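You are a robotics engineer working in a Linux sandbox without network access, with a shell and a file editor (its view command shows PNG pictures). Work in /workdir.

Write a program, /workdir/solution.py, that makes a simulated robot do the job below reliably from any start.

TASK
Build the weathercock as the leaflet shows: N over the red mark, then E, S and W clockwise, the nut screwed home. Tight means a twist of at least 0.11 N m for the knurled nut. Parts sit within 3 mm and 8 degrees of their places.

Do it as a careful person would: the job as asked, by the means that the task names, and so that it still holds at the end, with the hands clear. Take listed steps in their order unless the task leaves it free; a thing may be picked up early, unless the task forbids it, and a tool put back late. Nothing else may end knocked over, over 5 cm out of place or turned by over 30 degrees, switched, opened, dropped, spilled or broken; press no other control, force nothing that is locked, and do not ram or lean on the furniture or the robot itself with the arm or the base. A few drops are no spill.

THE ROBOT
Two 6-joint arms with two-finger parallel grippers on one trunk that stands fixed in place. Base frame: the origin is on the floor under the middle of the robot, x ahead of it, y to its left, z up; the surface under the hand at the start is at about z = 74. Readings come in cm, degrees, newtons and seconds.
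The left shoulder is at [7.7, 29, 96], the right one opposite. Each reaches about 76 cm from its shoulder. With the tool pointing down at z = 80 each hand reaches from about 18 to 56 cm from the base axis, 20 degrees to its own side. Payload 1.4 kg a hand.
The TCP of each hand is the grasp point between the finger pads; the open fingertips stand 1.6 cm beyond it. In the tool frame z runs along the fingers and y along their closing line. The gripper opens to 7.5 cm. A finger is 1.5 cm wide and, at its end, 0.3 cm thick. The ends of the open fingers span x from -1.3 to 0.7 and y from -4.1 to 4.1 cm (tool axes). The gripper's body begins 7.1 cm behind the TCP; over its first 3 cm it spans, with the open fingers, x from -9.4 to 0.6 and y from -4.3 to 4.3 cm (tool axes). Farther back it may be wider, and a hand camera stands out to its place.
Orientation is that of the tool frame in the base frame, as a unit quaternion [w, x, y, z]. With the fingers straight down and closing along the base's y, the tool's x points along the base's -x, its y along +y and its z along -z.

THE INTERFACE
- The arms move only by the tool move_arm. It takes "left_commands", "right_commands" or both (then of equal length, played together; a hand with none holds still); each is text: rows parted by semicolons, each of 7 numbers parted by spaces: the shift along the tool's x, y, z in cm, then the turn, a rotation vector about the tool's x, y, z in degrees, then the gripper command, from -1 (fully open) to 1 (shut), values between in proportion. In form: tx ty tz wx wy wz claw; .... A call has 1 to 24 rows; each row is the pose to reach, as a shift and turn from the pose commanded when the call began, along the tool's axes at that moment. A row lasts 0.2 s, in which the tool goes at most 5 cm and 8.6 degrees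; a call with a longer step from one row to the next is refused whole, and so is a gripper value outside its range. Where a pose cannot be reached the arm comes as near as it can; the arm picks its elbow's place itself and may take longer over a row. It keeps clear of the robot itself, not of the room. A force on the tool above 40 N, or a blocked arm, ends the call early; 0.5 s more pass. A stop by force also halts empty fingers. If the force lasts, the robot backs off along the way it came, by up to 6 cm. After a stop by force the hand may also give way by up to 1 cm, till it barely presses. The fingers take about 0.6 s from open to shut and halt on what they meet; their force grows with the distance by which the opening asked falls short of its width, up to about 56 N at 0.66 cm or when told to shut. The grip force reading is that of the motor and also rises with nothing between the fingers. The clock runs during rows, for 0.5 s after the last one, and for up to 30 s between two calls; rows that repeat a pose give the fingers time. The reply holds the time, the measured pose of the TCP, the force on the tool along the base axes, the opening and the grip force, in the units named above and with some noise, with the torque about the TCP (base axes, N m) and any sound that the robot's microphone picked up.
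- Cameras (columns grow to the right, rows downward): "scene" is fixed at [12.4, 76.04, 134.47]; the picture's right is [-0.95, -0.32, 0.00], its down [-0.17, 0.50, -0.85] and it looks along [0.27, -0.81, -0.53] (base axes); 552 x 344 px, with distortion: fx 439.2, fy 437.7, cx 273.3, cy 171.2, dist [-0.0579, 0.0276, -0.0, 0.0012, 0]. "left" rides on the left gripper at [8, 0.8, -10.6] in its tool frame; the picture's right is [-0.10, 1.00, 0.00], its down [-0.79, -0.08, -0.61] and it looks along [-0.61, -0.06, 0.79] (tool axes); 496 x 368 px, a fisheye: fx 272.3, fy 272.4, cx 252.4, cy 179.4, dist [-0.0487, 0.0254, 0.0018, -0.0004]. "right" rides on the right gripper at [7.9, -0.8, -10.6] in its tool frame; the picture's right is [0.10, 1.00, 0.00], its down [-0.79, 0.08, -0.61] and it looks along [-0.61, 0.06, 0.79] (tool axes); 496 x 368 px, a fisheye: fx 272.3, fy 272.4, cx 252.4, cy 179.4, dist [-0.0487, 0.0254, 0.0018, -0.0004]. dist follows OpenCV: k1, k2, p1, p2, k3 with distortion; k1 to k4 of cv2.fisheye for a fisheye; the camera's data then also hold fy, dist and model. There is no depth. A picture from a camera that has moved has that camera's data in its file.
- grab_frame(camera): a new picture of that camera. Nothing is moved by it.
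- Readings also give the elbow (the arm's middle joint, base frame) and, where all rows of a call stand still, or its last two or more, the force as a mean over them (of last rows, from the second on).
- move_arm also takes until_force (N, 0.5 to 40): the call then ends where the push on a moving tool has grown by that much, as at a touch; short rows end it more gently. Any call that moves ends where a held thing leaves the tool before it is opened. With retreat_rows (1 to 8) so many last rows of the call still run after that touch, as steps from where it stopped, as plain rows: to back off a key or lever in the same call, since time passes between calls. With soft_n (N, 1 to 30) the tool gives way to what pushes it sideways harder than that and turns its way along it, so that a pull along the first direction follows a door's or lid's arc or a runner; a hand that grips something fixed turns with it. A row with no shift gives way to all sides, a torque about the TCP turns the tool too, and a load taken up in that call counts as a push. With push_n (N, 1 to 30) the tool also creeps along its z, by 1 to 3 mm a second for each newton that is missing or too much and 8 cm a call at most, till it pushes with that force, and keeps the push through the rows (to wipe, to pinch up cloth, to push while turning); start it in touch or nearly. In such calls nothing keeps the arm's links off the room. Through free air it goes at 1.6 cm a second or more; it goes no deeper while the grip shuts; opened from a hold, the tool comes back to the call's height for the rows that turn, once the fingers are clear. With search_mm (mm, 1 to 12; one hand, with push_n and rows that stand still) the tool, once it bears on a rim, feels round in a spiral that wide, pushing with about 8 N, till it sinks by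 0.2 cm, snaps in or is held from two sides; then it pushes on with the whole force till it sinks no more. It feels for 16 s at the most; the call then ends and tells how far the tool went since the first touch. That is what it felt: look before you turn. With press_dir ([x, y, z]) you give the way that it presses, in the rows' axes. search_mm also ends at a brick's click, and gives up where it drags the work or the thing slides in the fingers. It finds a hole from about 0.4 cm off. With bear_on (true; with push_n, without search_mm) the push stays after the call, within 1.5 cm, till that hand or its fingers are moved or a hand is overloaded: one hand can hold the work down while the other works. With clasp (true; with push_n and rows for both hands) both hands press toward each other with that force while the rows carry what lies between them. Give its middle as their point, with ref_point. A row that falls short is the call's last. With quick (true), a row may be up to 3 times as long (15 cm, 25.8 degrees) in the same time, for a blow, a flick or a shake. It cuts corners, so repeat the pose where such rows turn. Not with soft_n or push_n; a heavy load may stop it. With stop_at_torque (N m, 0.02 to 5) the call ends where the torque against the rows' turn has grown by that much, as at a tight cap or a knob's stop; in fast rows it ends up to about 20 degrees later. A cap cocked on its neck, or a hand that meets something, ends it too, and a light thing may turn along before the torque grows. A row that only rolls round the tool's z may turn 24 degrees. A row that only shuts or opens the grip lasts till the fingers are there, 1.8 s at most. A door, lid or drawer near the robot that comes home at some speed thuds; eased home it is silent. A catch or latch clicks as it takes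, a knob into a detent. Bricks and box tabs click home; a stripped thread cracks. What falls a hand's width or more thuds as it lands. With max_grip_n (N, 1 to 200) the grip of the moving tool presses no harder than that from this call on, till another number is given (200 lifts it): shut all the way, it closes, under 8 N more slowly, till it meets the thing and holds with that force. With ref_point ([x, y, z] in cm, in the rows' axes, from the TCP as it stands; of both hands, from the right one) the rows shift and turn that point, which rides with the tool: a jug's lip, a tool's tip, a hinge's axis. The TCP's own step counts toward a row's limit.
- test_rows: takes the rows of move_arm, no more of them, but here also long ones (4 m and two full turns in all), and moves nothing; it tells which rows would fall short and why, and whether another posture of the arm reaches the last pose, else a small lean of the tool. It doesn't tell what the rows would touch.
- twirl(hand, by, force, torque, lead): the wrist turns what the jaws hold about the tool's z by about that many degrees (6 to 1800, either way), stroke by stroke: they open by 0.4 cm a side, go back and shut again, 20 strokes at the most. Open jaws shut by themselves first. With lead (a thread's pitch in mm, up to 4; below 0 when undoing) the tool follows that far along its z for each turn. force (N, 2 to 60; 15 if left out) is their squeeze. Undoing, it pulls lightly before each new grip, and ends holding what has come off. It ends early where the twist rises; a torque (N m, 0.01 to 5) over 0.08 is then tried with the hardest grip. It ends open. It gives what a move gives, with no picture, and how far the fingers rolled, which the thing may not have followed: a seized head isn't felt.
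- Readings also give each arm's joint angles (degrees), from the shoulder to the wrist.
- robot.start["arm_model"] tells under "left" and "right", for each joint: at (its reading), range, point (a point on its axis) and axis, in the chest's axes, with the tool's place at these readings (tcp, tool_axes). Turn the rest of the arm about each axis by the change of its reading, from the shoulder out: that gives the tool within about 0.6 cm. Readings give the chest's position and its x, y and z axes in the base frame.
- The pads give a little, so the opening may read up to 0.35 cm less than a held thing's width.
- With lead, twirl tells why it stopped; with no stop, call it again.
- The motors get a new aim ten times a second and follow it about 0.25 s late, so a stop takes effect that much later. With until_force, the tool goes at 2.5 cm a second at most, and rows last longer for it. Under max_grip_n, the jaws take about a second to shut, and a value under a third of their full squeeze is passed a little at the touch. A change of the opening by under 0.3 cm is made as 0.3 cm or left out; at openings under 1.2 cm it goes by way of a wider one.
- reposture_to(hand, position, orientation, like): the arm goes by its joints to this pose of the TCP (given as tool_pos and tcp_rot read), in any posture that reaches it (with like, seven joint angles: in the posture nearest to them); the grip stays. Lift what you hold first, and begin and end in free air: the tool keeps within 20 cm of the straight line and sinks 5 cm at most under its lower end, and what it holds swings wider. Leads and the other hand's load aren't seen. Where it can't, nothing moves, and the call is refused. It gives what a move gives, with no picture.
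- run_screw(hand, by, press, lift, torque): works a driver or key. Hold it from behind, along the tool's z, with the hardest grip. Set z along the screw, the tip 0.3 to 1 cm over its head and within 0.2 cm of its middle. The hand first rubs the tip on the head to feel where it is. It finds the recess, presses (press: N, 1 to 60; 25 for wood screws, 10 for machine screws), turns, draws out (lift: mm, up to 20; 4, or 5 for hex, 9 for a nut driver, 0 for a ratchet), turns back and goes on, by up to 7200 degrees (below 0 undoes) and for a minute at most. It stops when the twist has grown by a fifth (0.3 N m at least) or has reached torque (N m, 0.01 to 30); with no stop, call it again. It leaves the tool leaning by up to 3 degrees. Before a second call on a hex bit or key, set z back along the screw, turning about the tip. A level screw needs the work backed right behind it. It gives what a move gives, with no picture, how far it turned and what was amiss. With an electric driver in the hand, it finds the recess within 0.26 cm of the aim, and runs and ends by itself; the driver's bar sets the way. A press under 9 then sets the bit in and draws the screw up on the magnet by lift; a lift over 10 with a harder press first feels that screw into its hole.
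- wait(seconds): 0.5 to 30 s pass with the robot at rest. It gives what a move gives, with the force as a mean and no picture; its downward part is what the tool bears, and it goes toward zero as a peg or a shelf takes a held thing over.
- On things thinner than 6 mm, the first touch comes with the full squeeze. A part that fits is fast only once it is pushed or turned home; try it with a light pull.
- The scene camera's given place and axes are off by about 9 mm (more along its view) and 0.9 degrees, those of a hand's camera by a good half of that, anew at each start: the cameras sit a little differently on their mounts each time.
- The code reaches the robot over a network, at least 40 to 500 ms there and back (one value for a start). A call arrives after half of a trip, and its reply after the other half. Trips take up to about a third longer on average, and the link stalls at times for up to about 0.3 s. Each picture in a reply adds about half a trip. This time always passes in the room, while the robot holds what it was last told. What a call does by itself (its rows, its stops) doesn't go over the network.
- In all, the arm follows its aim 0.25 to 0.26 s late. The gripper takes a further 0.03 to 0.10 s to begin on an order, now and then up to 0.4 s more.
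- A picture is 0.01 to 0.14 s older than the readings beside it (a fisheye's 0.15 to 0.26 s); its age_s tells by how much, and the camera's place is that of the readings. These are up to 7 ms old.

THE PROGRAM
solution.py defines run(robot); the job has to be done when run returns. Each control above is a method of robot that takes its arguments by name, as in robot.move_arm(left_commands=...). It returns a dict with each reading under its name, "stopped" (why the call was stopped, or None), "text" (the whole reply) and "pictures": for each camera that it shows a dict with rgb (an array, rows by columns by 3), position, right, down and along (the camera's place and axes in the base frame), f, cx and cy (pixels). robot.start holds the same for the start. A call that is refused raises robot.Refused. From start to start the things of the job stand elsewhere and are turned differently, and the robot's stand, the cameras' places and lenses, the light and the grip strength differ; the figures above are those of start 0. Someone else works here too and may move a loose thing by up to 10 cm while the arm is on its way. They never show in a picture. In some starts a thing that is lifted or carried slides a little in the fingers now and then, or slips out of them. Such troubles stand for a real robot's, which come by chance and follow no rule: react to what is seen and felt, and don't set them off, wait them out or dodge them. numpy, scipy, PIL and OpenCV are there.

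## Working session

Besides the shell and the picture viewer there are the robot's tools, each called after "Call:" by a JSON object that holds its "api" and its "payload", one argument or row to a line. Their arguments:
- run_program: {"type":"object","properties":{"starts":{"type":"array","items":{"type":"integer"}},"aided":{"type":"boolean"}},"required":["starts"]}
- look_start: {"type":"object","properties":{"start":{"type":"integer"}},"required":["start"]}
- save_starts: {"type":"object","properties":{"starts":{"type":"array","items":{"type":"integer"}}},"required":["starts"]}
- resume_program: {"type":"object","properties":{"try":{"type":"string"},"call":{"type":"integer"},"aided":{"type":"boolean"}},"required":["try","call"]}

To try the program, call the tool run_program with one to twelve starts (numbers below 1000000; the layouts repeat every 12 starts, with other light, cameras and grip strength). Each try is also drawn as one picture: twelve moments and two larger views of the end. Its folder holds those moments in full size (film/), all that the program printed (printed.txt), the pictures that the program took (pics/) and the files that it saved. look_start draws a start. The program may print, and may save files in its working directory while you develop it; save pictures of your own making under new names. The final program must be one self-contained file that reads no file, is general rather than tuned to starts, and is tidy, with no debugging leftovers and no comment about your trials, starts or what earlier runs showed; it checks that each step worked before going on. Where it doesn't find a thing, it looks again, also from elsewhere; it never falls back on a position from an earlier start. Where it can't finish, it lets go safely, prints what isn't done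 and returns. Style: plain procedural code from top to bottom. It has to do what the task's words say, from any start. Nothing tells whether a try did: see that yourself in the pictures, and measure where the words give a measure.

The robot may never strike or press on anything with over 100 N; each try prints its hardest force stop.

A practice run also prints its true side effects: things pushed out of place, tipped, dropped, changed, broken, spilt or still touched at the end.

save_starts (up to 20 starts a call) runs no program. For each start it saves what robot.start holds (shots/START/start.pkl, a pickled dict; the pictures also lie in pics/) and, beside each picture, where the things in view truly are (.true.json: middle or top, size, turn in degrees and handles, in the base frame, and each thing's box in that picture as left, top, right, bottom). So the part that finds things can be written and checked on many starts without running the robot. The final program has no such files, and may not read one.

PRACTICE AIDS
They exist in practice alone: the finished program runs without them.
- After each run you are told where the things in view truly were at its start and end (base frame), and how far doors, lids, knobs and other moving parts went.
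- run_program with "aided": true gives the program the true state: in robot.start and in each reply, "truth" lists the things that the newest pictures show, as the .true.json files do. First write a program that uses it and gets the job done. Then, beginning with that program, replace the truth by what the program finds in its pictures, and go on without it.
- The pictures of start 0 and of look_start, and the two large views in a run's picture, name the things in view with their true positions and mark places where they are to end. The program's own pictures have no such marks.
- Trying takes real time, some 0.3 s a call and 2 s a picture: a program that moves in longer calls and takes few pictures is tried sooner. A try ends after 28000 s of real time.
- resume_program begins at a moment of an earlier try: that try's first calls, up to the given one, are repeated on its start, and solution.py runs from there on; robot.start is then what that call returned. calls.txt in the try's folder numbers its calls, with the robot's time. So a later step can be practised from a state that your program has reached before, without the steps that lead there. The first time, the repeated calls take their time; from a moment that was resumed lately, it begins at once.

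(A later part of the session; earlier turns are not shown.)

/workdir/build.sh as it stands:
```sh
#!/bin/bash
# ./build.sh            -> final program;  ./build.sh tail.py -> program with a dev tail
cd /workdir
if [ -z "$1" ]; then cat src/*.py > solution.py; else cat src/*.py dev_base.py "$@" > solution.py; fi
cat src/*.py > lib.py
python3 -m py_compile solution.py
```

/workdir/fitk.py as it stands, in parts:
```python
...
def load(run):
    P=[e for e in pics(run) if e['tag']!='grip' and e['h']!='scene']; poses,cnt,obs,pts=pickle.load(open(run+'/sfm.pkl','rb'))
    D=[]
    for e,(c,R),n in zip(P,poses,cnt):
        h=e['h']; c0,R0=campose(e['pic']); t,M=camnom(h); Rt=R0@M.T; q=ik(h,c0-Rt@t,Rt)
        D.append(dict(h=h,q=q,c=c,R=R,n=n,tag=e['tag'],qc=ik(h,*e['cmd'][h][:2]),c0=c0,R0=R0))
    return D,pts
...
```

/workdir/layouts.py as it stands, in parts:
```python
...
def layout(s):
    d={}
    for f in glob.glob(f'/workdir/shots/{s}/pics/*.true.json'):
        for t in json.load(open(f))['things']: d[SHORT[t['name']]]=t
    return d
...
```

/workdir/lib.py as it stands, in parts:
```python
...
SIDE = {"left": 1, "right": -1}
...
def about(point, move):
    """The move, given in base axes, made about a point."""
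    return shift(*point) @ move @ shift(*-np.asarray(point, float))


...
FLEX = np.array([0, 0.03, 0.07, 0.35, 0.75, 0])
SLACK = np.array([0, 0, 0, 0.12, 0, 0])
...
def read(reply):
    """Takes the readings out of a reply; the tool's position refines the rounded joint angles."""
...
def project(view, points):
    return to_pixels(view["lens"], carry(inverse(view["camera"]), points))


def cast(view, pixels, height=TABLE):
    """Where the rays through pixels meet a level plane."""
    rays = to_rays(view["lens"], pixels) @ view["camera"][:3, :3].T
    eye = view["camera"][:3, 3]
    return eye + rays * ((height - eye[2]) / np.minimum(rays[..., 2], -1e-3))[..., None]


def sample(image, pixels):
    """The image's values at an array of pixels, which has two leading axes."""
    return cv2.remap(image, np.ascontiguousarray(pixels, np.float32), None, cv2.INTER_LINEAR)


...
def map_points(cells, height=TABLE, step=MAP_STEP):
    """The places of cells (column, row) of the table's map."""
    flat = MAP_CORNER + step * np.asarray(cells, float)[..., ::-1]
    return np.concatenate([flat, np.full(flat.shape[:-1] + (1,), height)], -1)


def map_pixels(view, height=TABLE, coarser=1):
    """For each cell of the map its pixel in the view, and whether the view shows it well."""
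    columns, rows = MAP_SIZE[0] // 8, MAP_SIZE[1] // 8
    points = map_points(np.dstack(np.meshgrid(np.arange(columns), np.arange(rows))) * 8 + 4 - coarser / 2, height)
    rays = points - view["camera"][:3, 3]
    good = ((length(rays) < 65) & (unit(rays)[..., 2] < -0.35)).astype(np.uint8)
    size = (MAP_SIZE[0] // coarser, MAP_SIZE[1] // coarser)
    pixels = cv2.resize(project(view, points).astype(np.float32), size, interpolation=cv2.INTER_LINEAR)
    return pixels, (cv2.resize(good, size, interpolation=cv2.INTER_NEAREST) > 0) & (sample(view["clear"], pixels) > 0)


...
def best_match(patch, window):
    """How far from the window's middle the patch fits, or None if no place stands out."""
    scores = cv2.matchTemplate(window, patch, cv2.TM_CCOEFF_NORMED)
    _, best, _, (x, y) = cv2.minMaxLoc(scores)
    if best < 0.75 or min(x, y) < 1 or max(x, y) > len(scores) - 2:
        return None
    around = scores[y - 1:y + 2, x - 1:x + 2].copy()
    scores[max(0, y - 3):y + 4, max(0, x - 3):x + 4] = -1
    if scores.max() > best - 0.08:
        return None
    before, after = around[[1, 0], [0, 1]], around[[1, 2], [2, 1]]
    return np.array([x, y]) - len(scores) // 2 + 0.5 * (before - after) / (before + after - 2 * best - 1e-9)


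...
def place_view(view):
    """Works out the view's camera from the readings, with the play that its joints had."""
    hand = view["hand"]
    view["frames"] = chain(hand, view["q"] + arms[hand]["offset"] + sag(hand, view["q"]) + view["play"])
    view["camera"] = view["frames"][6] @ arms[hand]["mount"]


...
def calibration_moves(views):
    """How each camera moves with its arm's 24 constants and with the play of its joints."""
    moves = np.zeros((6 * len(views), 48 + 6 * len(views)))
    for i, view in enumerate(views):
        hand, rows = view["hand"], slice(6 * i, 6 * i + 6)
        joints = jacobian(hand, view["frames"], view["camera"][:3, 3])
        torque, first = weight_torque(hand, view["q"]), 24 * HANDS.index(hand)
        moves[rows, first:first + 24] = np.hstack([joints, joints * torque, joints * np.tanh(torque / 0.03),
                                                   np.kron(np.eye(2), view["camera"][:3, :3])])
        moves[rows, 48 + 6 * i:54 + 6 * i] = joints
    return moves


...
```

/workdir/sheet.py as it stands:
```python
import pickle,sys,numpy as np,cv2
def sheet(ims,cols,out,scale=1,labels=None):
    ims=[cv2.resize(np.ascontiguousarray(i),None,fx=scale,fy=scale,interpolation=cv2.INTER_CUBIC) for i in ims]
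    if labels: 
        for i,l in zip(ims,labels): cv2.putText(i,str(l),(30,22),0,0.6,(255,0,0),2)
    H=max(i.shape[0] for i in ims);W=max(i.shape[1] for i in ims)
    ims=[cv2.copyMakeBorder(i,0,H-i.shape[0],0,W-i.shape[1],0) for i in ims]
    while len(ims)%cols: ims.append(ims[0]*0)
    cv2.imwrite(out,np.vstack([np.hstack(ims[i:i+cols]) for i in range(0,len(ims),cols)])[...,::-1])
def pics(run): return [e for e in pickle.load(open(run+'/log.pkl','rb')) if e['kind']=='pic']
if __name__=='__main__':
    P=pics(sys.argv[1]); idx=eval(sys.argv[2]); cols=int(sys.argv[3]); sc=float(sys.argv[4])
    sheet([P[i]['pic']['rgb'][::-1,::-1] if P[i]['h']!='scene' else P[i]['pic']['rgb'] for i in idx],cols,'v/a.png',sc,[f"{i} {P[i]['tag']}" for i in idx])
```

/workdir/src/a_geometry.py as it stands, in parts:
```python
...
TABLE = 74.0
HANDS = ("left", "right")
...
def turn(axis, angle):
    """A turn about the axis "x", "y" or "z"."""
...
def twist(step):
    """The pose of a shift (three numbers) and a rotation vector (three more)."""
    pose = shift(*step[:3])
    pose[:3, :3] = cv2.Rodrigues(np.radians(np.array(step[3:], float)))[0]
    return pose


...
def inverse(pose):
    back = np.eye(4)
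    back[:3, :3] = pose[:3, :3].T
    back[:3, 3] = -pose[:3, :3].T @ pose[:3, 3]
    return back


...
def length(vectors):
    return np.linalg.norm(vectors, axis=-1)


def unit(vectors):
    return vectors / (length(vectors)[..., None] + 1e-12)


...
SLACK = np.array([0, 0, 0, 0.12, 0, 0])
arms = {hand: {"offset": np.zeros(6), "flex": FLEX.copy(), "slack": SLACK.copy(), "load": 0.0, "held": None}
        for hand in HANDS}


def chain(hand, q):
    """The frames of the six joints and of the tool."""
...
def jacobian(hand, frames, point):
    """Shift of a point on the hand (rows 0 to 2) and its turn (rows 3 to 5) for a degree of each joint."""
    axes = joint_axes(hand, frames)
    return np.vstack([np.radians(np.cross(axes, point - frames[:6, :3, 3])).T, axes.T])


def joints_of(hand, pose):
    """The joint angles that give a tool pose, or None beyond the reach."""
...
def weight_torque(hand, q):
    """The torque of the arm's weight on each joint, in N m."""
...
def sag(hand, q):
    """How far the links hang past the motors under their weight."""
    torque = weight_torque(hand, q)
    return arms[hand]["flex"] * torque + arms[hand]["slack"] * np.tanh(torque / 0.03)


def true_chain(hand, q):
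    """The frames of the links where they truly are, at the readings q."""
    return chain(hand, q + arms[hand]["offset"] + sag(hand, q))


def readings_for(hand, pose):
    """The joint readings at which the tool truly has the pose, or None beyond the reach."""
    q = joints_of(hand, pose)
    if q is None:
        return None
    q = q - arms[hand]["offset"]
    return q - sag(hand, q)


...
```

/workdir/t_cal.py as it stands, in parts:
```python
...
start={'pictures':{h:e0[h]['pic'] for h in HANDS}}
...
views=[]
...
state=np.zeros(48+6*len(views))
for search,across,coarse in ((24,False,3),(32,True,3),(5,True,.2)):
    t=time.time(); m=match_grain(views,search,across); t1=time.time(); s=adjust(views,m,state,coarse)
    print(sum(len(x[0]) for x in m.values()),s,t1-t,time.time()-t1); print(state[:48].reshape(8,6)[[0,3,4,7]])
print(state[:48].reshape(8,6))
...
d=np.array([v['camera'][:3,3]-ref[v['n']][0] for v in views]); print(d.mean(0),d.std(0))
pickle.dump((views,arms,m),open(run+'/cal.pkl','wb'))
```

View /workdir/v/a.png

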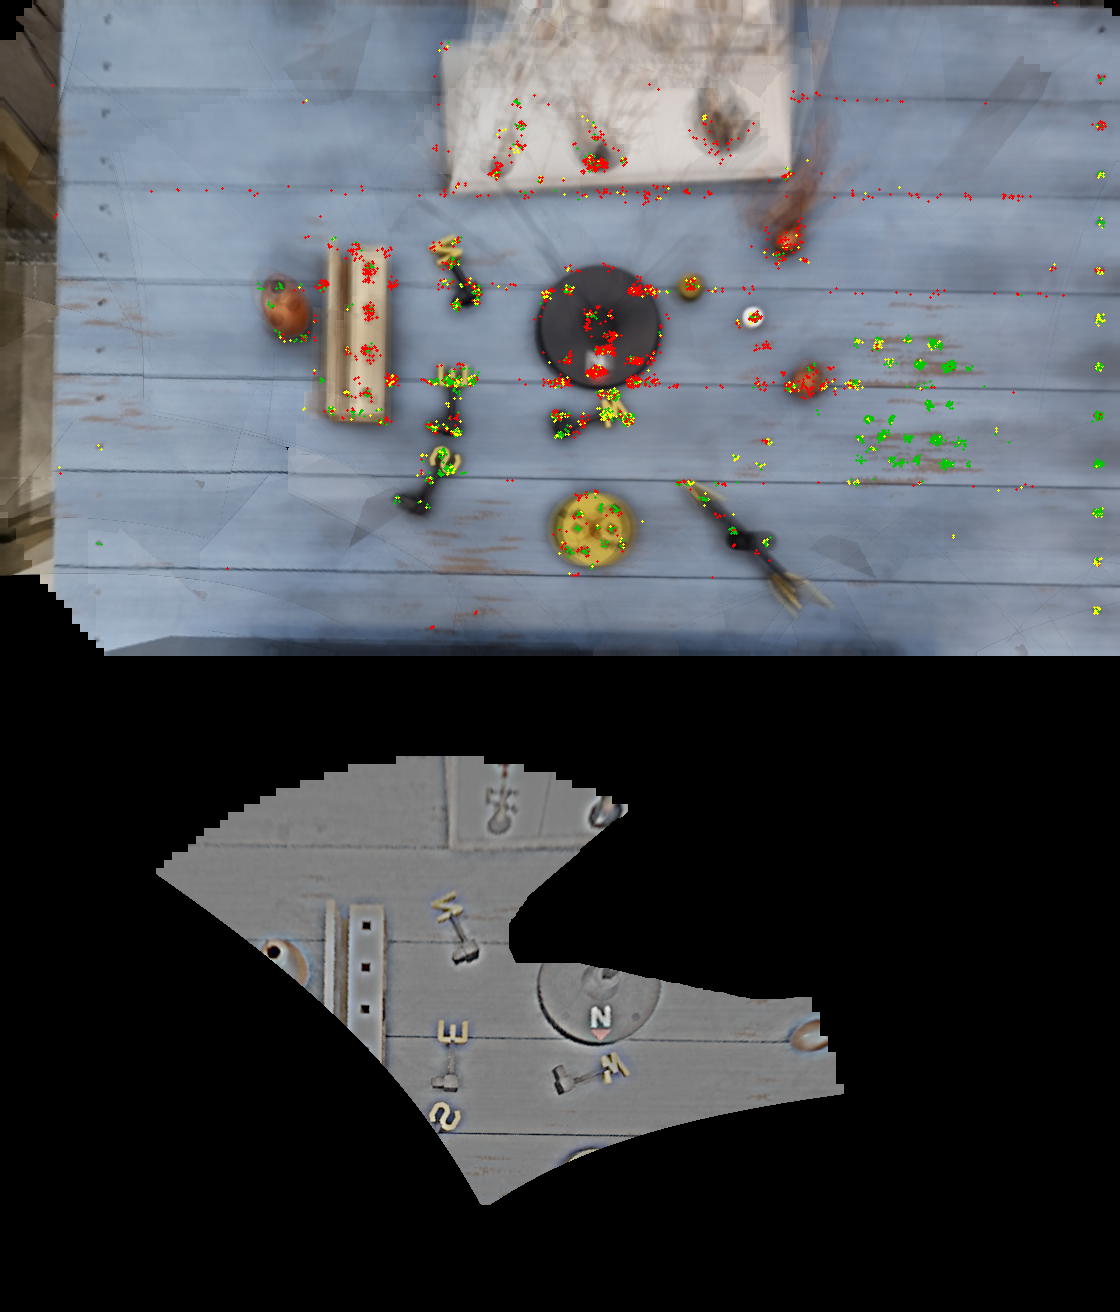

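```bash
cd /workdir && cat > src/e_calibration.py <<'E'
# ---------------------------------------------------------------- calibration

MAP_CORNER, MAP_STEP, MAP_SIZE = np.array([12.0, -70.0]), 0.125, (1120, 656)
JOINT_PLAY = np.array([0.17, 0.05, 0.05, 0.07, 0.07, 0.12])
CALIBRATION_SPREAD = np.r_[[3.0] * 6, 0.01, 0.03, 0.06, 0.25, 0.4, 0.4, 0.01, 0.01, 0.01, 0.1, 0.1, 0.1,
                           [0.35] * 3, [0.8] * 3]


def map_points(cells, height=TABLE):
    """The places of cells (column, row) of the table's map."""
    flat = MAP_CORNER + MAP_STEP * np.asarray(cells, float)[..., ::-1]
    return np.concatenate([flat, np.full(flat.shape[:-1] + (1,), height)], -1)


def map_pixels(view, height=TABLE):
    """For each cell of the map its pixel in the view, and whether the view shows it well."""
    points = map_points(np.dstack(np.meshgrid(np.arange(3.5, MAP_SIZE[0], 8), np.arange(3.5, MAP_SIZE[1], 8))), height)
    rays = points - view["camera"][:3, 3]
    good = ((length(rays) < 65) & (unit(rays)[..., 2] < -0.35)).astype(np.uint8)
    pixels = cv2.resize(project(view, points).astype(np.float32), MAP_SIZE, interpolation=cv2.INTER_LINEAR)
    good = cv2.resize(good, MAP_SIZE, interpolation=cv2.INTER_NEAREST)
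    return pixels, (good > 0) & (sample(view["clear"], pixels) > 0)


def table_grain(view):
    """The view laid flat on the table: its fine pattern, where that is valid, and where the table is bare."""
    pixels, good = map_pixels(view)
    colour = np.log(cv2.remap(view["rgb"], pixels, None, cv2.INTER_CUBIC).astype(np.float32) + 12)
    smooth = cv2.blur(colour, (7, 7))
    usual = np.median(smooth[good][::7], 0) if good.any() else np.zeros(3)
    off = smooth - usual.astype(np.float32)
    foreign = (abs(off[..., 0] - off[..., 2]) > 0.25) | (abs(off[..., 1]) > 0.6)
    grain = colour[..., 0] - cv2.blur(cv2.blur(colour[..., 0], (13, 13)), (13, 13))
    return (grain, cv2.erode(good.astype(np.uint8), np.ones((25, 25), np.uint8), borderValue=0) > 0,
            cv2.dilate(foreign.astype(np.uint8), np.ones((27, 27), np.uint8)) == 0)


def grain_spots(grain, good, bare, lines):
    """The most telling spot in each patch of the map, and how well it is fixed in each direction.

    Plain lines count only if asked for and only on the bare table.
    """
    smooth = cv2.GaussianBlur(grain, (0, 0), 1)
    along_x, along_y = np.gradient(smooth)
    xx, xy, yy = (cv2.GaussianBlur(product, (0, 0), 4) for product in (along_x ** 2, along_x * along_y, along_y ** 2))
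    mean, half = (xx + yy) / 2, np.hypot((xx - yy) / 2, xy)
    worth = good * np.where(bare & lines, mean - 0.9 * half, (mean - half) * (half < 0.8 * mean))
    spots = []
    for top, left in itertools.product(range(0, MAP_SIZE[1], 28), range(0, MAP_SIZE[0], 28)):
        _, best, _, (x, y) = cv2.minMaxLoc(worth[top:top + 28, left:left + 28])
        if best > 1e-5:
            x, y = x + left, y + top
            patch = np.stack([part[max(0, y - 10):y + 11, max(0, x - 10):x + 11].ravel() for part in (along_x, along_y)])
            strength, ways = np.linalg.eigh(patch @ patch.T)
            share = strength[0] / strength[1]
            spots.append((x, y, ways.T * [[math.sqrt(share) * (share > 0.08)], [1]]))
    return spots


def best_match(patch, window, firm):
    """How far from the window's middle the patch fits, or None if no place stands out."""
    scores = cv2.matchTemplate(window, patch, cv2.TM_CCOEFF_NORMED)
    half = len(scores) // 2
    if not firm[0].any():
        sideways = np.tensordot([-firm[1, 1], firm[1, 0]], np.mgrid[-half:half + 1, -half:half + 1], 1)
        scores[abs(sideways) > 1.5] -= 1
    _, best, _, (x, y) = cv2.minMaxLoc(scores)
    if best < 0.75 or min(x, y) < 1 or max(x, y) > 2 * half - 1:
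        return None
    scores[max(0, y - 3):y + 4, max(0, x - 3):x + 4] = -1
    if scores.max() > best - 0.08:
        return None
    found = window[y:y + 21, x:x + 21]
    patch, found = ((part - part.mean()) / part.std() for part in (patch, found))
    slopes = np.stack([part.ravel() for part in np.gradient((patch + found) / 2)], 1)
    normal = slopes.T @ slopes
    fine = np.linalg.solve(normal + 0.01 * np.trace(normal) * np.eye(2), slopes.T @ (patch - found).ravel())
    return np.array([x, y]) - half + np.clip(fine[::-1], -1, 1)


def match_grain(views, search, across):
    """Pairs of pixels in two views that show the same spot on the table or on a thing that lies there."""
    flats = [table_grain(view) for view in views]
    reach, matches, bare_spots = 10 + search, {}, []
    for i, (grain, good, bare) in enumerate(flats):
        for x, y, firm in grain_spots(grain, good, bare, search < 12):
            if min(x, y, MAP_SIZE[0] - 1 - x, MAP_SIZE[1] - 1 - y) < reach:
                continue
            bare_spots.append(bare[y, x])
            for j, (other, other_good, _) in enumerate(flats):
                if j != i and other_good[y, x] and (across or views[j]["hand"] == views[i]["hand"]):
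                    off = best_match(grain[y - 10:y + 11, x - 10:x + 11],
                                     other[y - reach:y + reach + 1, x - reach:x + reach + 1], firm)
                    if off is not None and other_good[y + round(off[1]), x + round(off[0])]:
                        matches.setdefault((i, j), []).append(((x, y), (x, y) + off, len(bare_spots) - 1, firm))
    for (i, j), found in matches.items():
        first, second, spot, firm = (np.array(column) for column in zip(*found))
        matches[i, j] = project(views[i], map_points(first)), project(views[j], map_points(second)), spot, firm
    return matches, np.array(bare_spots)


def place_view(view):
    """Works out the view's camera from the readings, with the play that its joints had."""
    hand = view["hand"]
    view["frames"] = chain(hand, view["q"] + arms[hand]["offset"] + sag(hand, view["q"]) + view["play"])
    view["camera"] = view["frames"][6] @ arms[hand]["mount"]


def spot_moves(view, pixels, heights):
    """The spots behind pixels, and how they move with the camera's shift and turn."""
    spots = cast(view, pixels, TABLE + heights)
    rays = spots - view["camera"][:3, 3]
    flat = np.eye(3)[:2] - (rays[:, :2] / rays[:, 2:])[:, :, None] * [0, 0, 1]
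    return spots[:, :2], np.concatenate([flat, np.radians(np.cross(rays[:, None], flat))], 2)


def calibration_moves(views):
    """How each camera moves with its arm's 24 constants and with the play of its joints."""
    moves = np.zeros((6 * len(views), 48 + 6 * len(views)))
    for i, view in enumerate(views):
        hand, rows = view["hand"], slice(6 * i, 6 * i + 6)
        joints = jacobian(hand, view["frames"], view["camera"][:3, 3])
        torque, first = weight_torque(hand, view["q"]), 24 * HANDS.index(hand)
        moves[rows, first:first + 24] = np.hstack([joints, joints * torque, joints * np.tanh(torque / 0.03),
                                                   np.kron(np.eye(2), view["camera"][:3, :3])])
        moves[rows, 48 + 6 * i:54 + 6 * i] = joints
    return moves


def adjust(views, matches, bare, state, coarse):
    """Fits the arms' constants so that the matched spots fall together; gives the share of them that does."""
    spread = np.r_[np.tile(CALIBRATION_SPREAD, 2), np.tile(JOINT_PLAY, len(views))]
    heights, count = np.zeros(len(bare)), 6 * len(views)
    for scale in np.r_[np.geomspace(coarse, 0.04, 12), [0.04] * 4]:
        normal, pull, misses = np.zeros((count, count)), np.zeros(count), []
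        coupling = np.zeros((len(bare), count))
        own = np.where(bare, 1 / scale ** 2 / (1 + (heights / 0.15) ** 2) ** 2, 0) + 0.2
        own_pull = -own * heights
        for (i, j), (first, second, spot, firm) in matches.items():
            a, a_moves = spot_moves(views[i], first, heights[spot])
            b, b_moves = spot_moves(views[j], second, heights[spot])
            miss = firm @ (a - b)[:, :, None]
            misses.append(length(miss[:, :, 0]))
            weight = (1 / (1 + (misses[-1] / scale) ** 2) / (2 * scale))[:, None, None]
            miss, moves = weight * miss, weight * firm @ np.concatenate([a_moves, -b_moves], 2)
            lift = -moves[:, :, 2:3] - moves[:, :, 8:9]
            index = np.r_[6 * i:6 * i + 6, 6 * j:6 * j + 6]
            normal[np.ix_(index, index)] += np.einsum("nka,nkb->ab", moves, moves)
            pull[index] -= (moves * miss).sum((0, 1))
            coupling[np.ix_(spot, index)] += (lift * moves).sum(1)
            own[spot] += (lift ** 2).sum((1, 2))
            own_pull[spot] -= (lift * miss).sum((1, 2))
        normal -= coupling.T / own @ coupling
        pull -= coupling.T @ (own_pull / own)
        moves = calibration_moves(views)
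        step = np.linalg.solve(moves.T @ normal @ moves + np.diag(spread ** -2), moves.T @ pull - state / spread ** 2)
        heights = np.clip(heights + (own_pull - coupling @ (moves @ step)) / own, -3, 10)
        state += step
        for arm, change in zip(arms.values(), step[:48].reshape(2, 4, 6)):
            arm["offset"] += change[0]
            arm["flex"] += change[1]
            arm["slack"] += change[2]
            arm["mount"] = arm["mount"] @ twist(change[3])
        for view, play in zip(views, state[48:].reshape(-1, 6)):
            view["play"] = play
            place_view(view)
    return np.mean(np.concatenate(misses) < 0.06)


E
./build.sh; sed -i 's/m=match_grain(views,search,across); t1=time.time(); s=adjust(views,m,state,coarse)/m,bare=match_grain(views,search,across); t1=time.time(); s=adjust(views,m,bare,state,coarse)/; s/(5,True,.2)/(10,True,.3),(10,True,.3)/; s/print(sum(len(x\[0\])/print(len(bare),bare.sum(),sum(len(x[0])/' t_cal.py
(python3 t_cal.py runs/005_start0 "n%4==0" > a.txt & python3 t_cal.py runs/005_start0 "n%4==1" > b.txt; wait); tail -n +2 a.txt; tail -n +2 b.txt
```

```text
7282 3256 18573 0.6663436170785549 8.412541627883911 4.82097315788269
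[[-1.95 -0.15 -0.2   1.18 -0.23 -1.71]
 [ 0.32  0.19  0.6   0.02  0.18 -0.14]
 [ 1.87  0.27 -0.7   4.22  2.73  2.92]
 [ 0.01  0.11  0.31 -0.18 -0.17  0.1 ]]
7083 3171 25631 0.6900237993055285 10.963229656219482 6.611098289489746
[[ 0.78 -0.55 -0.28  1.24 -0.21 -1.73]
 [ 0.34  0.17  0.56  0.06  0.16 -0.19]
 [-0.16  0.51 -0.76  4.11  2.7   2.88]
 [ 0.02  0.08  0.37 -0.21 -0.22  0.05]]
7884 4191 33075 0.7497808012093726 23.881842136383057 5.333296537399292
[[ 0.82 -0.35 -0.53  1.31 -0.23 -1.78]
 [ 0.35  0.19  0.58  0.11  0.18 -0.17]
 [-0.32  0.34 -0.83  4.12  2.7   2.79]
 [ 0.01  0.08  0.41 -0.15 -0.23  0.05]]
7857 4165 33227 0.7441839467902609 24.959810256958008 5.5887346267700195
[[ 0.82 -0.4  -0.49  1.29 -0.23 -1.77]
 [ 0.35  0.18  0.59  0.11  0.18 -0.17]
 [-0.3   0.36 -0.82  4.11  2.69  2.8 ]
 [ 0.01  0.08  0.4  -0.16 -0.23  0.04]]
[[ 0.82 -0.4  -0.49  1.29 -0.23 -1.77]
 [ 0.    0.02  0.03 -0.09 -0.4  -0.02]
 [ 0.   -0.   -0.   -0.03  0.12 -0.03]
 [ 0.35  0.18  0.59  0.11  0.18 -0.17]
 [-0.3   0.36 -0.82  4.11  2.69  2.8 ]
 [ 0.    0.   -0.    0.21 -0.44 -0.01]
 [ 0.    0.   -0.   -0.09  0.11 -0.01]
 [ 0.01  0.08  0.4  -0.16 -0.23  0.04]]
[0.16 0.06 0.03 0.06 0.08 0.1 ]
[-0.21 -0.28  0.86] [1.03 0.52 0.96]
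7488 3419 20113 0.6917416596231293 8.232118368148804 4.8606250286102295
[[-0.79 -0.32  0.34  1.01 -0.32 -1.8 ]
 [ 0.35  0.27  0.53  0.13  0.23 -0.14]
 [ 2.38  0.29 -0.66  3.98  2.69  2.81]
 [ 0.01  0.1   0.3  -0.06 -0.18  0.09]]
7201 3289 27584 0.7278494779582366 11.37342095375061 6.819009065628052
[[ 0.78 -0.5  -0.15  1.11 -0.23 -1.8 ]
 [ 0.37  0.21  0.54  0.1   0.17 -0.21]
 [-0.16  0.41 -0.73  3.87  2.75  2.82]
 [-0.    0.11  0.38 -0.08 -0.23  0.07]]
8130 4411 35460 0.7682177100958827 24.513806581497192 6.421250104904175
[[ 0.71 -0.62 -0.36  1.09 -0.19 -1.83]
 [ 0.37  0.22  0.51  0.1   0.17 -0.21]
 [-0.13  0.48 -0.92  3.92  2.72  2.79]
 [-0.01  0.13  0.42 -0.03 -0.22  0.07]]
8145 4424 35749 0.771098492265518 25.92802667617798 5.340771436691284
[[ 0.71 -0.62 -0.35  1.08 -0.19 -1.82]
 [ 0.36  0.21  0.51  0.1   0.17 -0.2 ]
 [-0.13  0.48 -0.92  3.91  2.72  2.79]
 [-0.01  0.13  0.42 -0.03 -0.23  0.07]]
[[ 0.71 -0.62 -0.35  1.08 -0.19 -1.82]
 [ 0.    0.03  0.07 -0.39 -0.53  0.01]
 [ 0.   -0.   -0.    0.11  0.08  0.  ]
 [ 0.36  0.21  0.51  0.1   0.17 -0.2 ]
 [-0.13  0.48 -0.92  3.91  2.72  2.79]
 [ 0.   -0.02  0.02  0.18  0.22 -0.06]
 [ 0.    0.   -0.   -0.01 -0.04 -0.12]
 [-0.01  0.13  0.42 -0.03 -0.23  0.07]]
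[0.19 0.06 0.04 0.06 0.09 0.08]
[-0.06  0.01  0.61] [1.13 0.96 1.55]
```

```bash
cd /workdir && cat > t_cal2.py <<'E'
import sys,pickle
from lib import *
from sheet import sheet
from layouts import layout
np.set_printoptions(precision=2,suppress=True,linewidth=200)
views,A,m=pickle.load(open(sys.argv[1]+'/cal.pkl','rb'))
L=layout(int(sys.argv[1].split('start')[-1])%12); out=[]
for n,z,r,half in (('ring',74.8,1.2,2.5),('nut',75.2,1.4,2.5),('hub',75.6,4.3,5),('foot',75,7.5,9),('foot',93.6,.1,2.5),('arrow',76.4,1.2,2.5)):
  for h in HANDS:
    c=L[n]['centre']; g=np.linspace(half,-half,301); P=np.dstack([c[0]+g[:,None]+0*g,c[1]+g+0*g[:,None],np.full((301,301),z)])
    ims=[]
    for v in views:
        if v['hand']!=h: continue
        p=project(v,P)
        if sample(v['clear'],p).mean()>.95 and length(v['camera'][:3,3]-c)<50: ims.append(sample(v['rgb'],p))
    im=np.median(ims,0).astype(np.uint8).copy() if ims else np.zeros((301,301,3),np.uint8)
    cv2.circle(im,(150,150),int(r/half*150),(255,0,0),1); cv2.drawMarker(im,(150,150),(255,0,0),0,10); cv2.putText(im,f'{n} {h} {len(ims)}',(5,15),0,.5,(255,0,0))
    out.append(im)
sheet(out,6,'v/a.png')
E
python3 t_cal2.py runs/005_start0
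```

```text
(no output)
```

View /workdir/v/a.png

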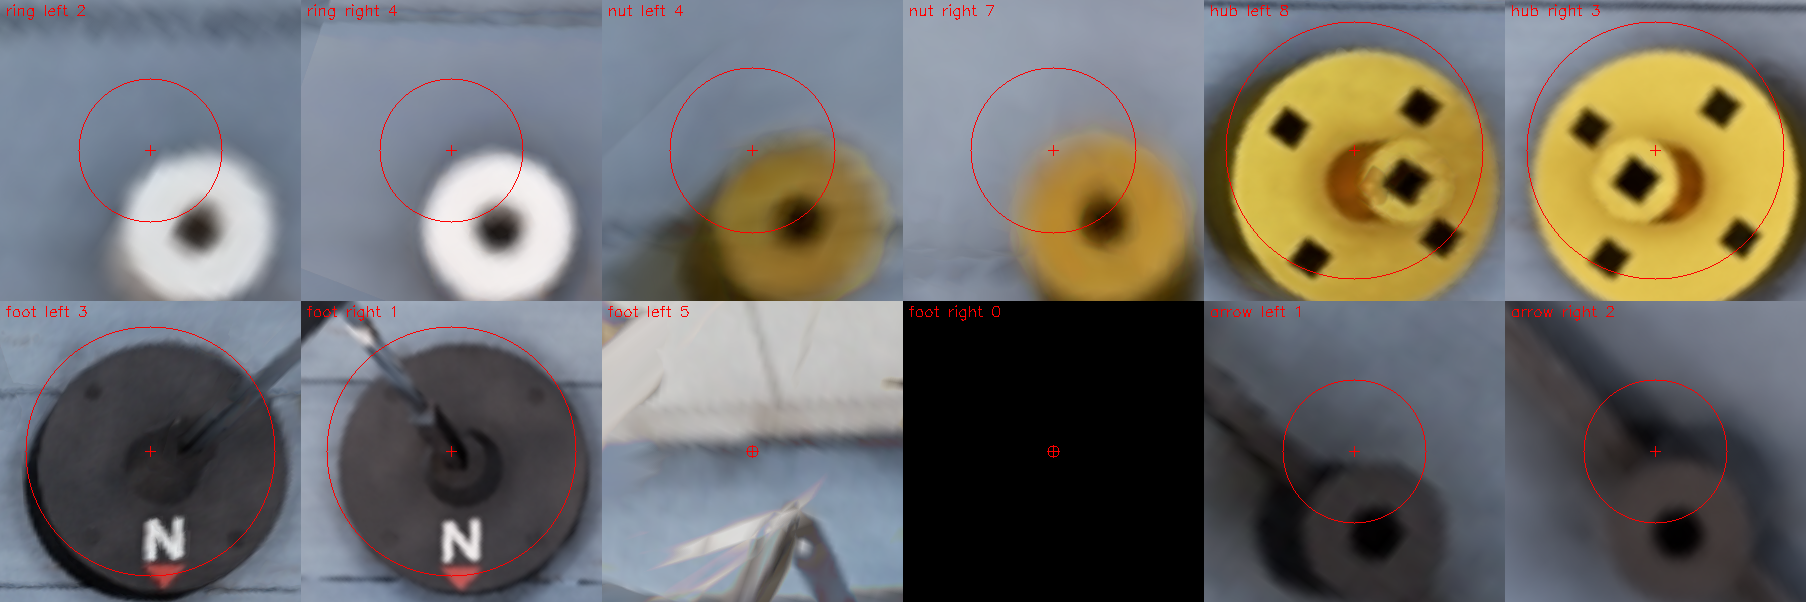

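```bash
cd /workdir && python3 t_cal.py runs/005_start12 "n%4==1" | tail -11; python3 t_cal2.py runs/005_start12; python3 - <<'E'
import pickle,numpy as np
for s in (0,1,2,5):
    st=pickle.load(open(f'/workdir/shots/{s}/start.pkl','rb'))
    print(s,st['chest position'],np.array(st['chest axes']).round(4).tolist())
    print(st['arm_model']['left'] if s<1 else '')
E
```

```text
 [-0.25 -0.37  0.33  0.05 -0.17  0.43]]
[[ 0.74 -0.47 -0.41  1.21 -0.24 -0.91]
 [ 0.    0.02  0.05 -0.29 -0.56 -0.01]
 [ 0.   -0.   -0.    0.09  0.09 -0.02]
 [ 0.08 -0.14  0.21 -0.36  0.18  0.11]
 [-0.16  0.31 -0.81  3.98  2.74  2.17]
 [ 0.   -0.01  0.01  0.14  0.1  -0.04]
 [ 0.    0.   -0.   -0.01 -0.03 -0.08]
 [-0.25 -0.37  0.33  0.05 -0.17  0.43]]
[0.18 0.05 0.04 0.06 0.08 0.08]
[-0.24 -0.2   0.62] [1.05 0.69 1.08]
0 [0.0, 0.01, 96.0] [[1.0, -0.0004, 0.0], [0.0004, 1.0, 0.0], [0.0, 0.0, 1.0]]
{'at': [30.4, 14.41, 0.0, 87.12, 78.13, 89.5, 30.13], 'range': [[-148.0, 173.0], [-88.0, 118.0], [0.0, 0.0], [2.0, 175.0], [-88.0, 88.0], [2.0, 178.0], [-118.0, 118.0]], 'point': [[6.0, 30.0, -4.09], [7.72, 28.99, 0.0], [7.72, 28.99, 0.0], [13.39, 25.66, 25.57], [35.13, 12.91, 26.55], [38.58, 10.89, 19.18], [35.17, 12.85, 15.62]], 'axis': [[0.0, 0.0, -1.0], [0.506, 0.8626, 0.0], [0.0, 0.0, 0.0], [0.506, 0.8626, 0.0], [0.506, 0.8626, 0.0], [0.8625, -0.506, 0.006], [-0.0008, 0.0106, 0.9999]], 'slides': [False, False, False, False, False, False, False], 'tcp': [30.78, 12.73, 2.52], 'tool_axes': [[-1.0, 0.0047, -0.0008], [0.0047, 0.9999, -0.0106], [0.0008, -0.0106, -0.9999]]}
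1 [0.01, -0.01, 96.01] [[1.0, -0.0004, 0.0], [0.0004, 1.0, 0.0], [0.0, 0.0, 1.0]]

2 [-0.01, -0.0, 96.01] [[1.0, -0.0004, 0.0], [0.0004, 1.0, 0.0], [0.0, 0.0, 1.0]]

5 [-0.0, -0.01, 95.99] [[1.0, -0.0004, 0.0], [0.0004, 1.0, 0.0], [0.0, 0.0, 1.0]]
```

View /workdir/v/a.png

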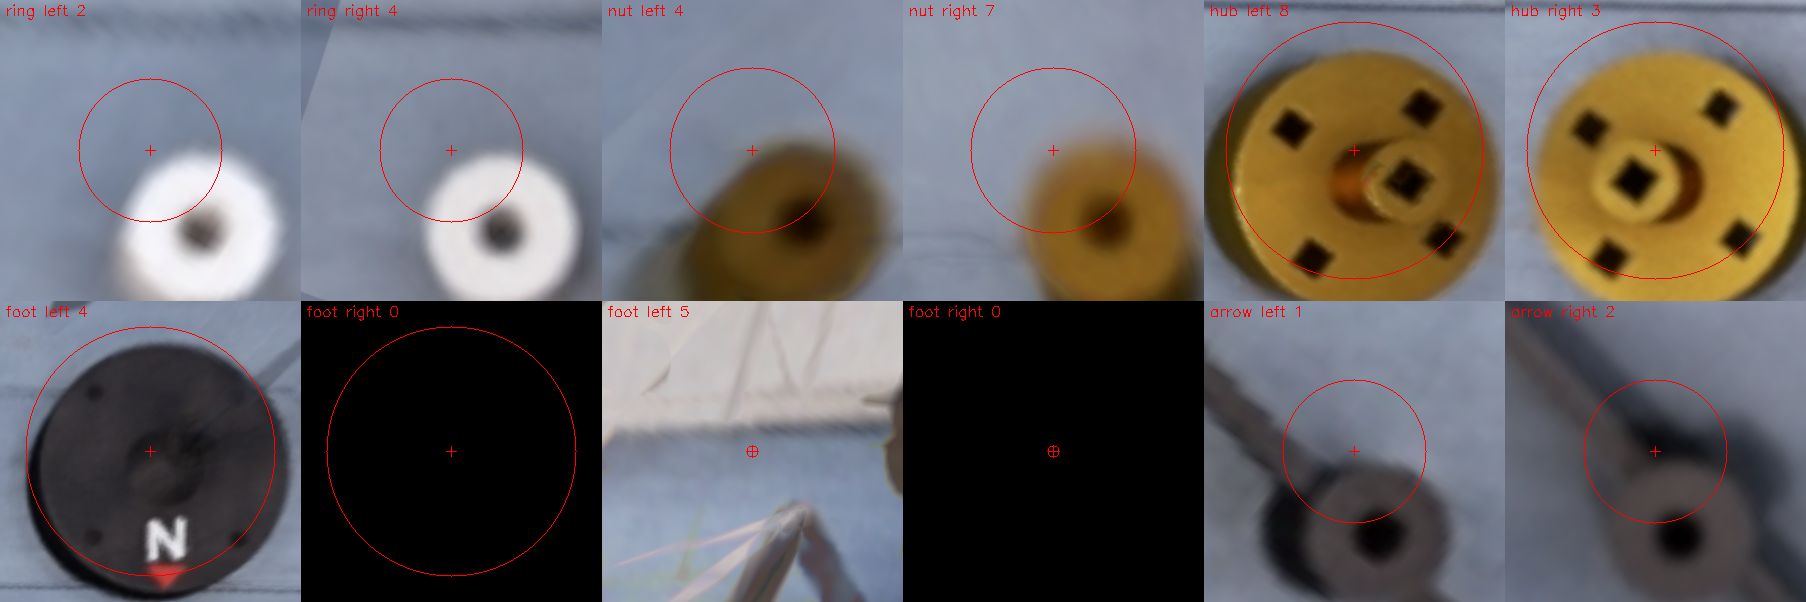

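```bash
cd /workdir && cat > t_cal3.py <<'E'
import sys,pickle,re
src=open('lib.py').read()
src=src.replace('48','60').replace('24 * HANDS','30 * HANDS').replace('first + 24]','first + 30]').replace('reshape(2, 4, 6)','reshape(2, 5, 6)').replace('54 + 6','66 + 6').replace('-160.0','-148.0')
src=src.replace('''np.kron(np.eye(2), view["camera"][:3, :3])])''','''np.kron(np.eye(2), view["camera"][:3, :3]),np.vstack([np.c_[np.eye(3),np.radians(np.cross(np.eye(3),view["camera"][:3,3]-(6,30*SIDE[hand],74))).T],np.c_[np.zeros((3,3)),np.eye(3)]])])''')
src=src.replace('''[0.35] * 3, [0.8] * 3]''','''[0.35] * 3, [0.8] * 3,%s]'''%sys.argv[2])
src=src.replace('''arm["slack"] += change[2]''','''arm["slack"] += change[2]; arm["base"]=arm.get("base",0)+change[4]''')
src=src.replace('''    view["camera"] = view["frames"][6] @''','''    view["frames"]=about((6,30*SIDE[hand],74),twist(arms[hand].get("base",np.zeros(6))))@view["frames"]\n    view["camera"] = view["frames"][6] @''')
exec(src)
np.set_printoptions(precision=2,suppress=True,linewidth=200)
views,A,m=pickle.load(open(sys.argv[1]+'/cal.pkl','rb'))
for h in HANDS: arms[h].update(A[h])
m,bare=match_grain(views,10,True)
state=np.zeros(60+6*len(views))
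for k,h in enumerate(HANDS): state[30*k:30*k+18]=np.r_[arms[h]['offset'],arms[h]['flex']-FLEX,arms[h]['slack']-SLACK]
state[60:]=np.concatenate([v['play'] for v in views])
for _ in range(2): print(adjust(views,m,bare,state,.05))
print(state[:60].reshape(10,6)); print(state[60:].reshape(-1,6).std(0))
E
python3 t_cal3.py runs/005_start12 ".2,.2,.5,.5,.5,.01" > a.txt & python3 t_cal3.py runs/005_start0 ".2,.2,.5,.5,.5,.01"; wait; cat a.txt
```

```text
0.745160657758355
0.7446564137042329
[[ 1.    0.1  -0.19  0.94 -0.38 -1.63]
 [ 0.    0.02  0.05 -0.33  0.04  0.03]
 [ 0.    0.   -0.    0.1   0.03  0.05]
 [ 0.03 -0.05  0.05  0.04 -0.06  0.07]
 [ 0.1   0.06  0.05 -0.03 -0.73 -0.  ]
 [-0.4   0.93 -0.91  4.43  2.65  2.66]
 [ 0.   -0.01 -0.05  0.1   0.11 -0.03]
 [ 0.    0.   -0.   -0.01  0.02 -0.06]
 [ 0.05  0.01 -0.06 -0.14 -0.07  0.12]
 [-0.1  -0.06 -0.36  0.03 -0.68 -0.  ]]
[0.18 0.05 0.03 0.05 0.04 0.06]
0.6955274156322125
0.6946541076663963
[[ 1.15  0.16 -0.2   0.95 -0.37 -0.77]
 [ 0.    0.01  0.04 -0.25 -0.01  0.02]
 [ 0.    0.   -0.    0.09  0.05  0.03]
 [ 0.02 -0.05  0.06  0.03 -0.03  0.01]
 [ 0.14  0.05  0.1  -0.06 -0.65 -0.  ]
 [-0.51  0.73 -0.78  4.47  2.67  2.11]
 [ 0.   -0.   -0.05  0.1   0.06 -0.01]
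 [ 0.    0.   -0.   -0.02  0.02 -0.03]
 [ 0.04  0.   -0.06 -0.14 -0.05  0.1 ]
 [-0.14 -0.05 -0.38  0.05 -0.71 -0.  ]]
[0.17 0.04 0.03 0.05 0.04 0.07]
```

```bash
cd /workdir && python3 - <<'E'
s=open('src/a_geometry.py').read()
s=s.replace('''arms = {hand: {"offset": np.zeros(6), "flex": FLEX.copy(), "slack": SLACK.copy(), "load": 0.0, "held": None}
        for hand in HANDS}
''','''arms = {hand: {"base": np.eye(4), "offset": np.zeros(6), "flex": FLEX.copy(), "slack": SLACK.copy(),
               "load": 0.0, "held": None} for hand in HANDS}
''')
s=s.replace('''def true_chain(hand, q):
    """The frames of the links where they truly are, at the readings q."""
    return chain(hand, q + arms[hand]["offset"] + sag(hand, q))
''','''def true_chain(hand, q, play=0.0):
    """The frames of the links where they truly are, at the readings q."""
    return arms[hand]["base"] @ chain(hand, q + arms[hand]["offset"] + sag(hand, q) + play)
''')
s=s.replace('''    q = joints_of(hand, pose)
    if q is None:
        return None
    q = q -''','''    q = joints_of(hand, inverse(arms[hand]["base"]) @ pose)
    if q is None:
        return None
    q = q -''')
open('src/a_geometry.py','w').write(s)
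s=open('src/e_calibration.py').read()
s=s.replace('48 +','60 +').replace('[:48]','[:60]').replace('[48:]','[60:]').replace('24 * HANDS','30 * HANDS').replace('first + 24]','first + 30]').replace('reshape(2, 4, 6)','reshape(2, 5, 6)').replace('54 + 6','66 + 6').replace("24 constants","30 constants")
s=s.replace('''        moves[rows, first:first + 30] = np.hstack([joints, joints * torque, joints * np.tanh(torque / 0.03),
                                                   np.kron(np.eye(2), view["camera"][:3, :3])])
''','''        base = np.eye(6)
        base[:3, 3:] = np.radians(np.cross(np.eye(3), view["camera"][:3, 3] - chain(hand, view["q"])[0, :3, 3])).T
        moves[rows, first:first + 30] = np.hstack([joints, joints * torque, joints * np.tanh(torque / 0.03),
                                                   np.kron(np.eye(2), view["camera"][:3, :3]), base])
''')
s=s.replace('''        for arm, change in zip(arms.values(), step[:60].reshape(2, 5, 6)):
''','''        for (hand, arm), change in zip(arms.items(), step[:60].reshape(2, 5, 6)):
''')
s=s.replace('''twist(change[3])
''','''twist(change[3])
            arm["base"] = about((6, 30 * SIDE[hand], 96), twist(change[4])) @ arm["base"]
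''')
s=s.replace('''[0.35] * 3, [0.8] * 3]''','''[0.35] * 3, [0.8] * 3, [0.5] * 3, 0.7, 0.7, 0.01]''')
s=s.replace('''    hand = view["hand"]
    view["frames"] = chain(hand, view["q"] + arms[hand]["offset"] + sag(hand, view["q"]) + view["play"])
    view["camera"] = view["frames"][6] @ arms[hand]["mount"]
''','''    view["frames"] = true_chain(view["hand"], view["q"], view["play"])
    view["camera"] = view["frames"][6] @ arms[view["hand"]]["mount"]
''')
open('src/e_calibration.py','w').write(s)
s=open('t_cal.py').read()
s=s.replace('48','60').replace('reshape(8,6)[[0,3,4,7]])','reshape(10,6)[[0,3,4,5,8,9]]) if 0 else 0').replace('reshape(8,6)','reshape(10,6)').replace('(10,True,.3),(10,True,.3)','(10,True,.3)')
s+='''
L=pickle.load(open(run+'/log.pkl','rb')); prev={};dq={};k=0;byn={}
for e in L:
    if e['kind']=='move':
        h=e['h']; q=e['r'][h+'_joint angles'][0]
        if h in prev and abs(q-prev[h])>.05: dq[h]=q-prev[h]
        prev[h]=q
    elif e['tag']!='grip' and e['h']!='scene': byn[k]=dq.get(e['h'],0); k+=1
print(sorted((round(byn[v['n']],1),round(float(v['play'][0]),2),v['hand'][0]) for v in views))
'''
open('t_cal.py','w').write(s)
E
./build.sh; (python3 t_cal.py runs/005_start0 "n%3==0" > a.txt & python3 t_cal.py runs/005_start12 "n%3==1" > b.txt; wait); tail -n +2 a.txt; tail -n +2 b.txt
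```

```text
10292 4715 37405 0.6808982756316001 13.642293214797974 8.324835538864136
9983 4559 52008 0.7091024457775726 24.319540977478027 10.029097557067871
11171 6077 64918 0.7481900243383961 48.375301122665405 9.18801212310791
[[-0.64 -0.12 -0.48  1.32 -0.4  -1.73]
 [ 0.    0.04  0.03 -0.14  0.01  0.02]
 [ 0.   -0.   -0.    0.06  0.11  0.03]
 [ 0.36  0.19  0.58  0.21  0.18 -0.2 ]
 [-0.75  0.07 -0.14  0.   -0.8   0.  ]
 [ 1.17  1.19 -1.27  4.55  2.6   2.82]
 [ 0.   -0.01  0.    0.08 -0.16 -0.02]
 [ 0.    0.   -0.   -0.12  0.07 -0.03]
 [ 0.05  0.14  0.35 -0.23 -0.16  0.04]
 [ 0.75 -0.07 -0.37  0.05 -0.88  0.  ]]
[0.17 0.06 0.03 0.08 0.06 0.06]
[-0.1   0.71  0.66] [1.23 0.82 1.54]
[(-23.0, 0.15, 'l'), (-17.8, 0.16, 'l'), (-14.1, 0.13, 'l'), (-12.8, 0.08, 'r'), (-12.3, 0.29, 'r'), (-12.3, 0.32, 'r'), (-11.5, -0.03, 'r'), (-10.5, 0.22, 'l'), (-8.5, 0.29, 'r'), (-7.4, 0.26, 'l'), (-2.5, 0.11, 'l'), (-1.3, 0.21, 'r'), (-0.8, 0.15, 'l'), (-0.6, 0.27, 'r'), (-0.3, 0.17, 'r'), (-0.2, 0.1, 'r'), (-0.1, -0.06, 'r'), (-0.1, 0.16, 'l'), (0, 0.2, 'l'), (0.1, 0.04, 'l'), (0.2, -0.2, 'r'), (0.2, -0.17, 'r'), (0.3, -0.12, 'l'), (2.0, -0.07, 'r'), (2.3, -0.13, 'l'), (2.6, -0.14, 'l'), (2.6, -0.1, 'l'), (2.7, -0.09, 'l'), (2.9, -0.06, 'r'), (4.2, -0.16, 'r'), (4.3, -0.16, 'l'), (4.9, -0.18, 'r'), (6.6, -0.16, 'l'), (7.3, -0.03, 'r'), (8.0, -0.12, 'l'), (10.9, -0.06, 'r'), (11.9, -0.07, 'r'), (12.1, -0.18, 'l'), (12.6, -0.22, 'l'), (12.9, -0.15, 'r'), (13.1, -0.43, 'r'), (13.1, -0.06, 'l'), (17.5, -0.08, 'r'), (18.2, -0.07, 'l'), (18.9, 0.0, 'r'), (21.1, -0.04, 'l')]
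10596 5315 29143 0.6462958514909241 12.532155990600586 7.93768572807312
10486 5232 41861 0.607200019110867 22.797348260879517 9.044033527374268
11211 6254 57401 0.7321126809637463 46.426788091659546 9.888780117034912
[[ 0.01  0.31 -0.54  1.26 -0.39 -0.79]
 [ 0.    0.01  0.03 -0.21 -0.3  -0.  ]
 [ 0.    0.   -0.    0.02  0.1  -0.01]
 [ 0.07 -0.15  0.17 -0.36  0.18  0.1 ]
 [-0.49  0.02 -0.12  0.04 -0.76 -0.  ]
 [ 0.61  0.73 -0.87  4.65  2.86  2.19]
 [ 0.   -0.01 -0.03 -0.16 -0.08 -0.03]
 [ 0.    0.   -0.    0.03  0.06 -0.05]
 [-0.25 -0.33  0.25 -0.14 -0.16  0.43]
 [ 0.49 -0.02 -0.47  0.26 -0.67  0.  ]]
[0.18 0.04 0.02 0.05 0.04 0.07]
[-0.47  0.18  0.84] [0.84 0.56 0.86]
[(-20.1, 0.24, 'r'), (-17.9, 0.17, 'r'), (-15.8, 0.24, 'r'), (-15.3, 0.1, 'l'), (-11.3, 0.16, 'l'), (-10.3, 0.15, 'l'), (-9.0, 0.16, 'l'), (-8.4, 0.27, 'r'), (-6.9, 0.17, 'r'), (-5.8, 0.08, 'r'), (-5.2, 0.17, 'r'), (-5.1, 0.23, 'l'), (-4.8, 0.22, 'r'), (-4.0, 0.3, 'r'), (-2.9, 0.19, 'l'), (-2.4, 0.13, 'l'), (-1.7, 0.26, 'l'), (-1.5, 0.17, 'l'), (-0.1, -0.1, 'l'), (-0.1, -0.05, 'l'), (0.1, -0.17, 'l'), (0.1, -0.14, 'r'), (0.1, -0.13, 'l'), (0.1, -0.05, 'l'), (0.1, -0.05, 'r'), (0.1, 0.04, 'r'), (0.3, -0.14, 'l'), (0.7, -0.09, 'r'), (1.9, -0.08, 'r'), (2.1, -0.14, 'r'), (2.4, -0.43, 'r'), (2.4, -0.02, 'l'), (3.2, 0.03, 'r'), (3.6, -0.16, 'l'), (4.3, -0.17, 'r'), (6.3, -0.24, 'l'), (6.4, -0.14, 'l'), (6.5, -0.1, 'r'), (8.8, -0.09, 'l'), (9.9, -0.15, 'l'), (11.0, -0.38, 'r'), (12.1, -0.11, 'r'), (15.1, -0.24, 'r'), (21.5, -0.09, 'l'), (30.3, -0.01, 'l')]
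```

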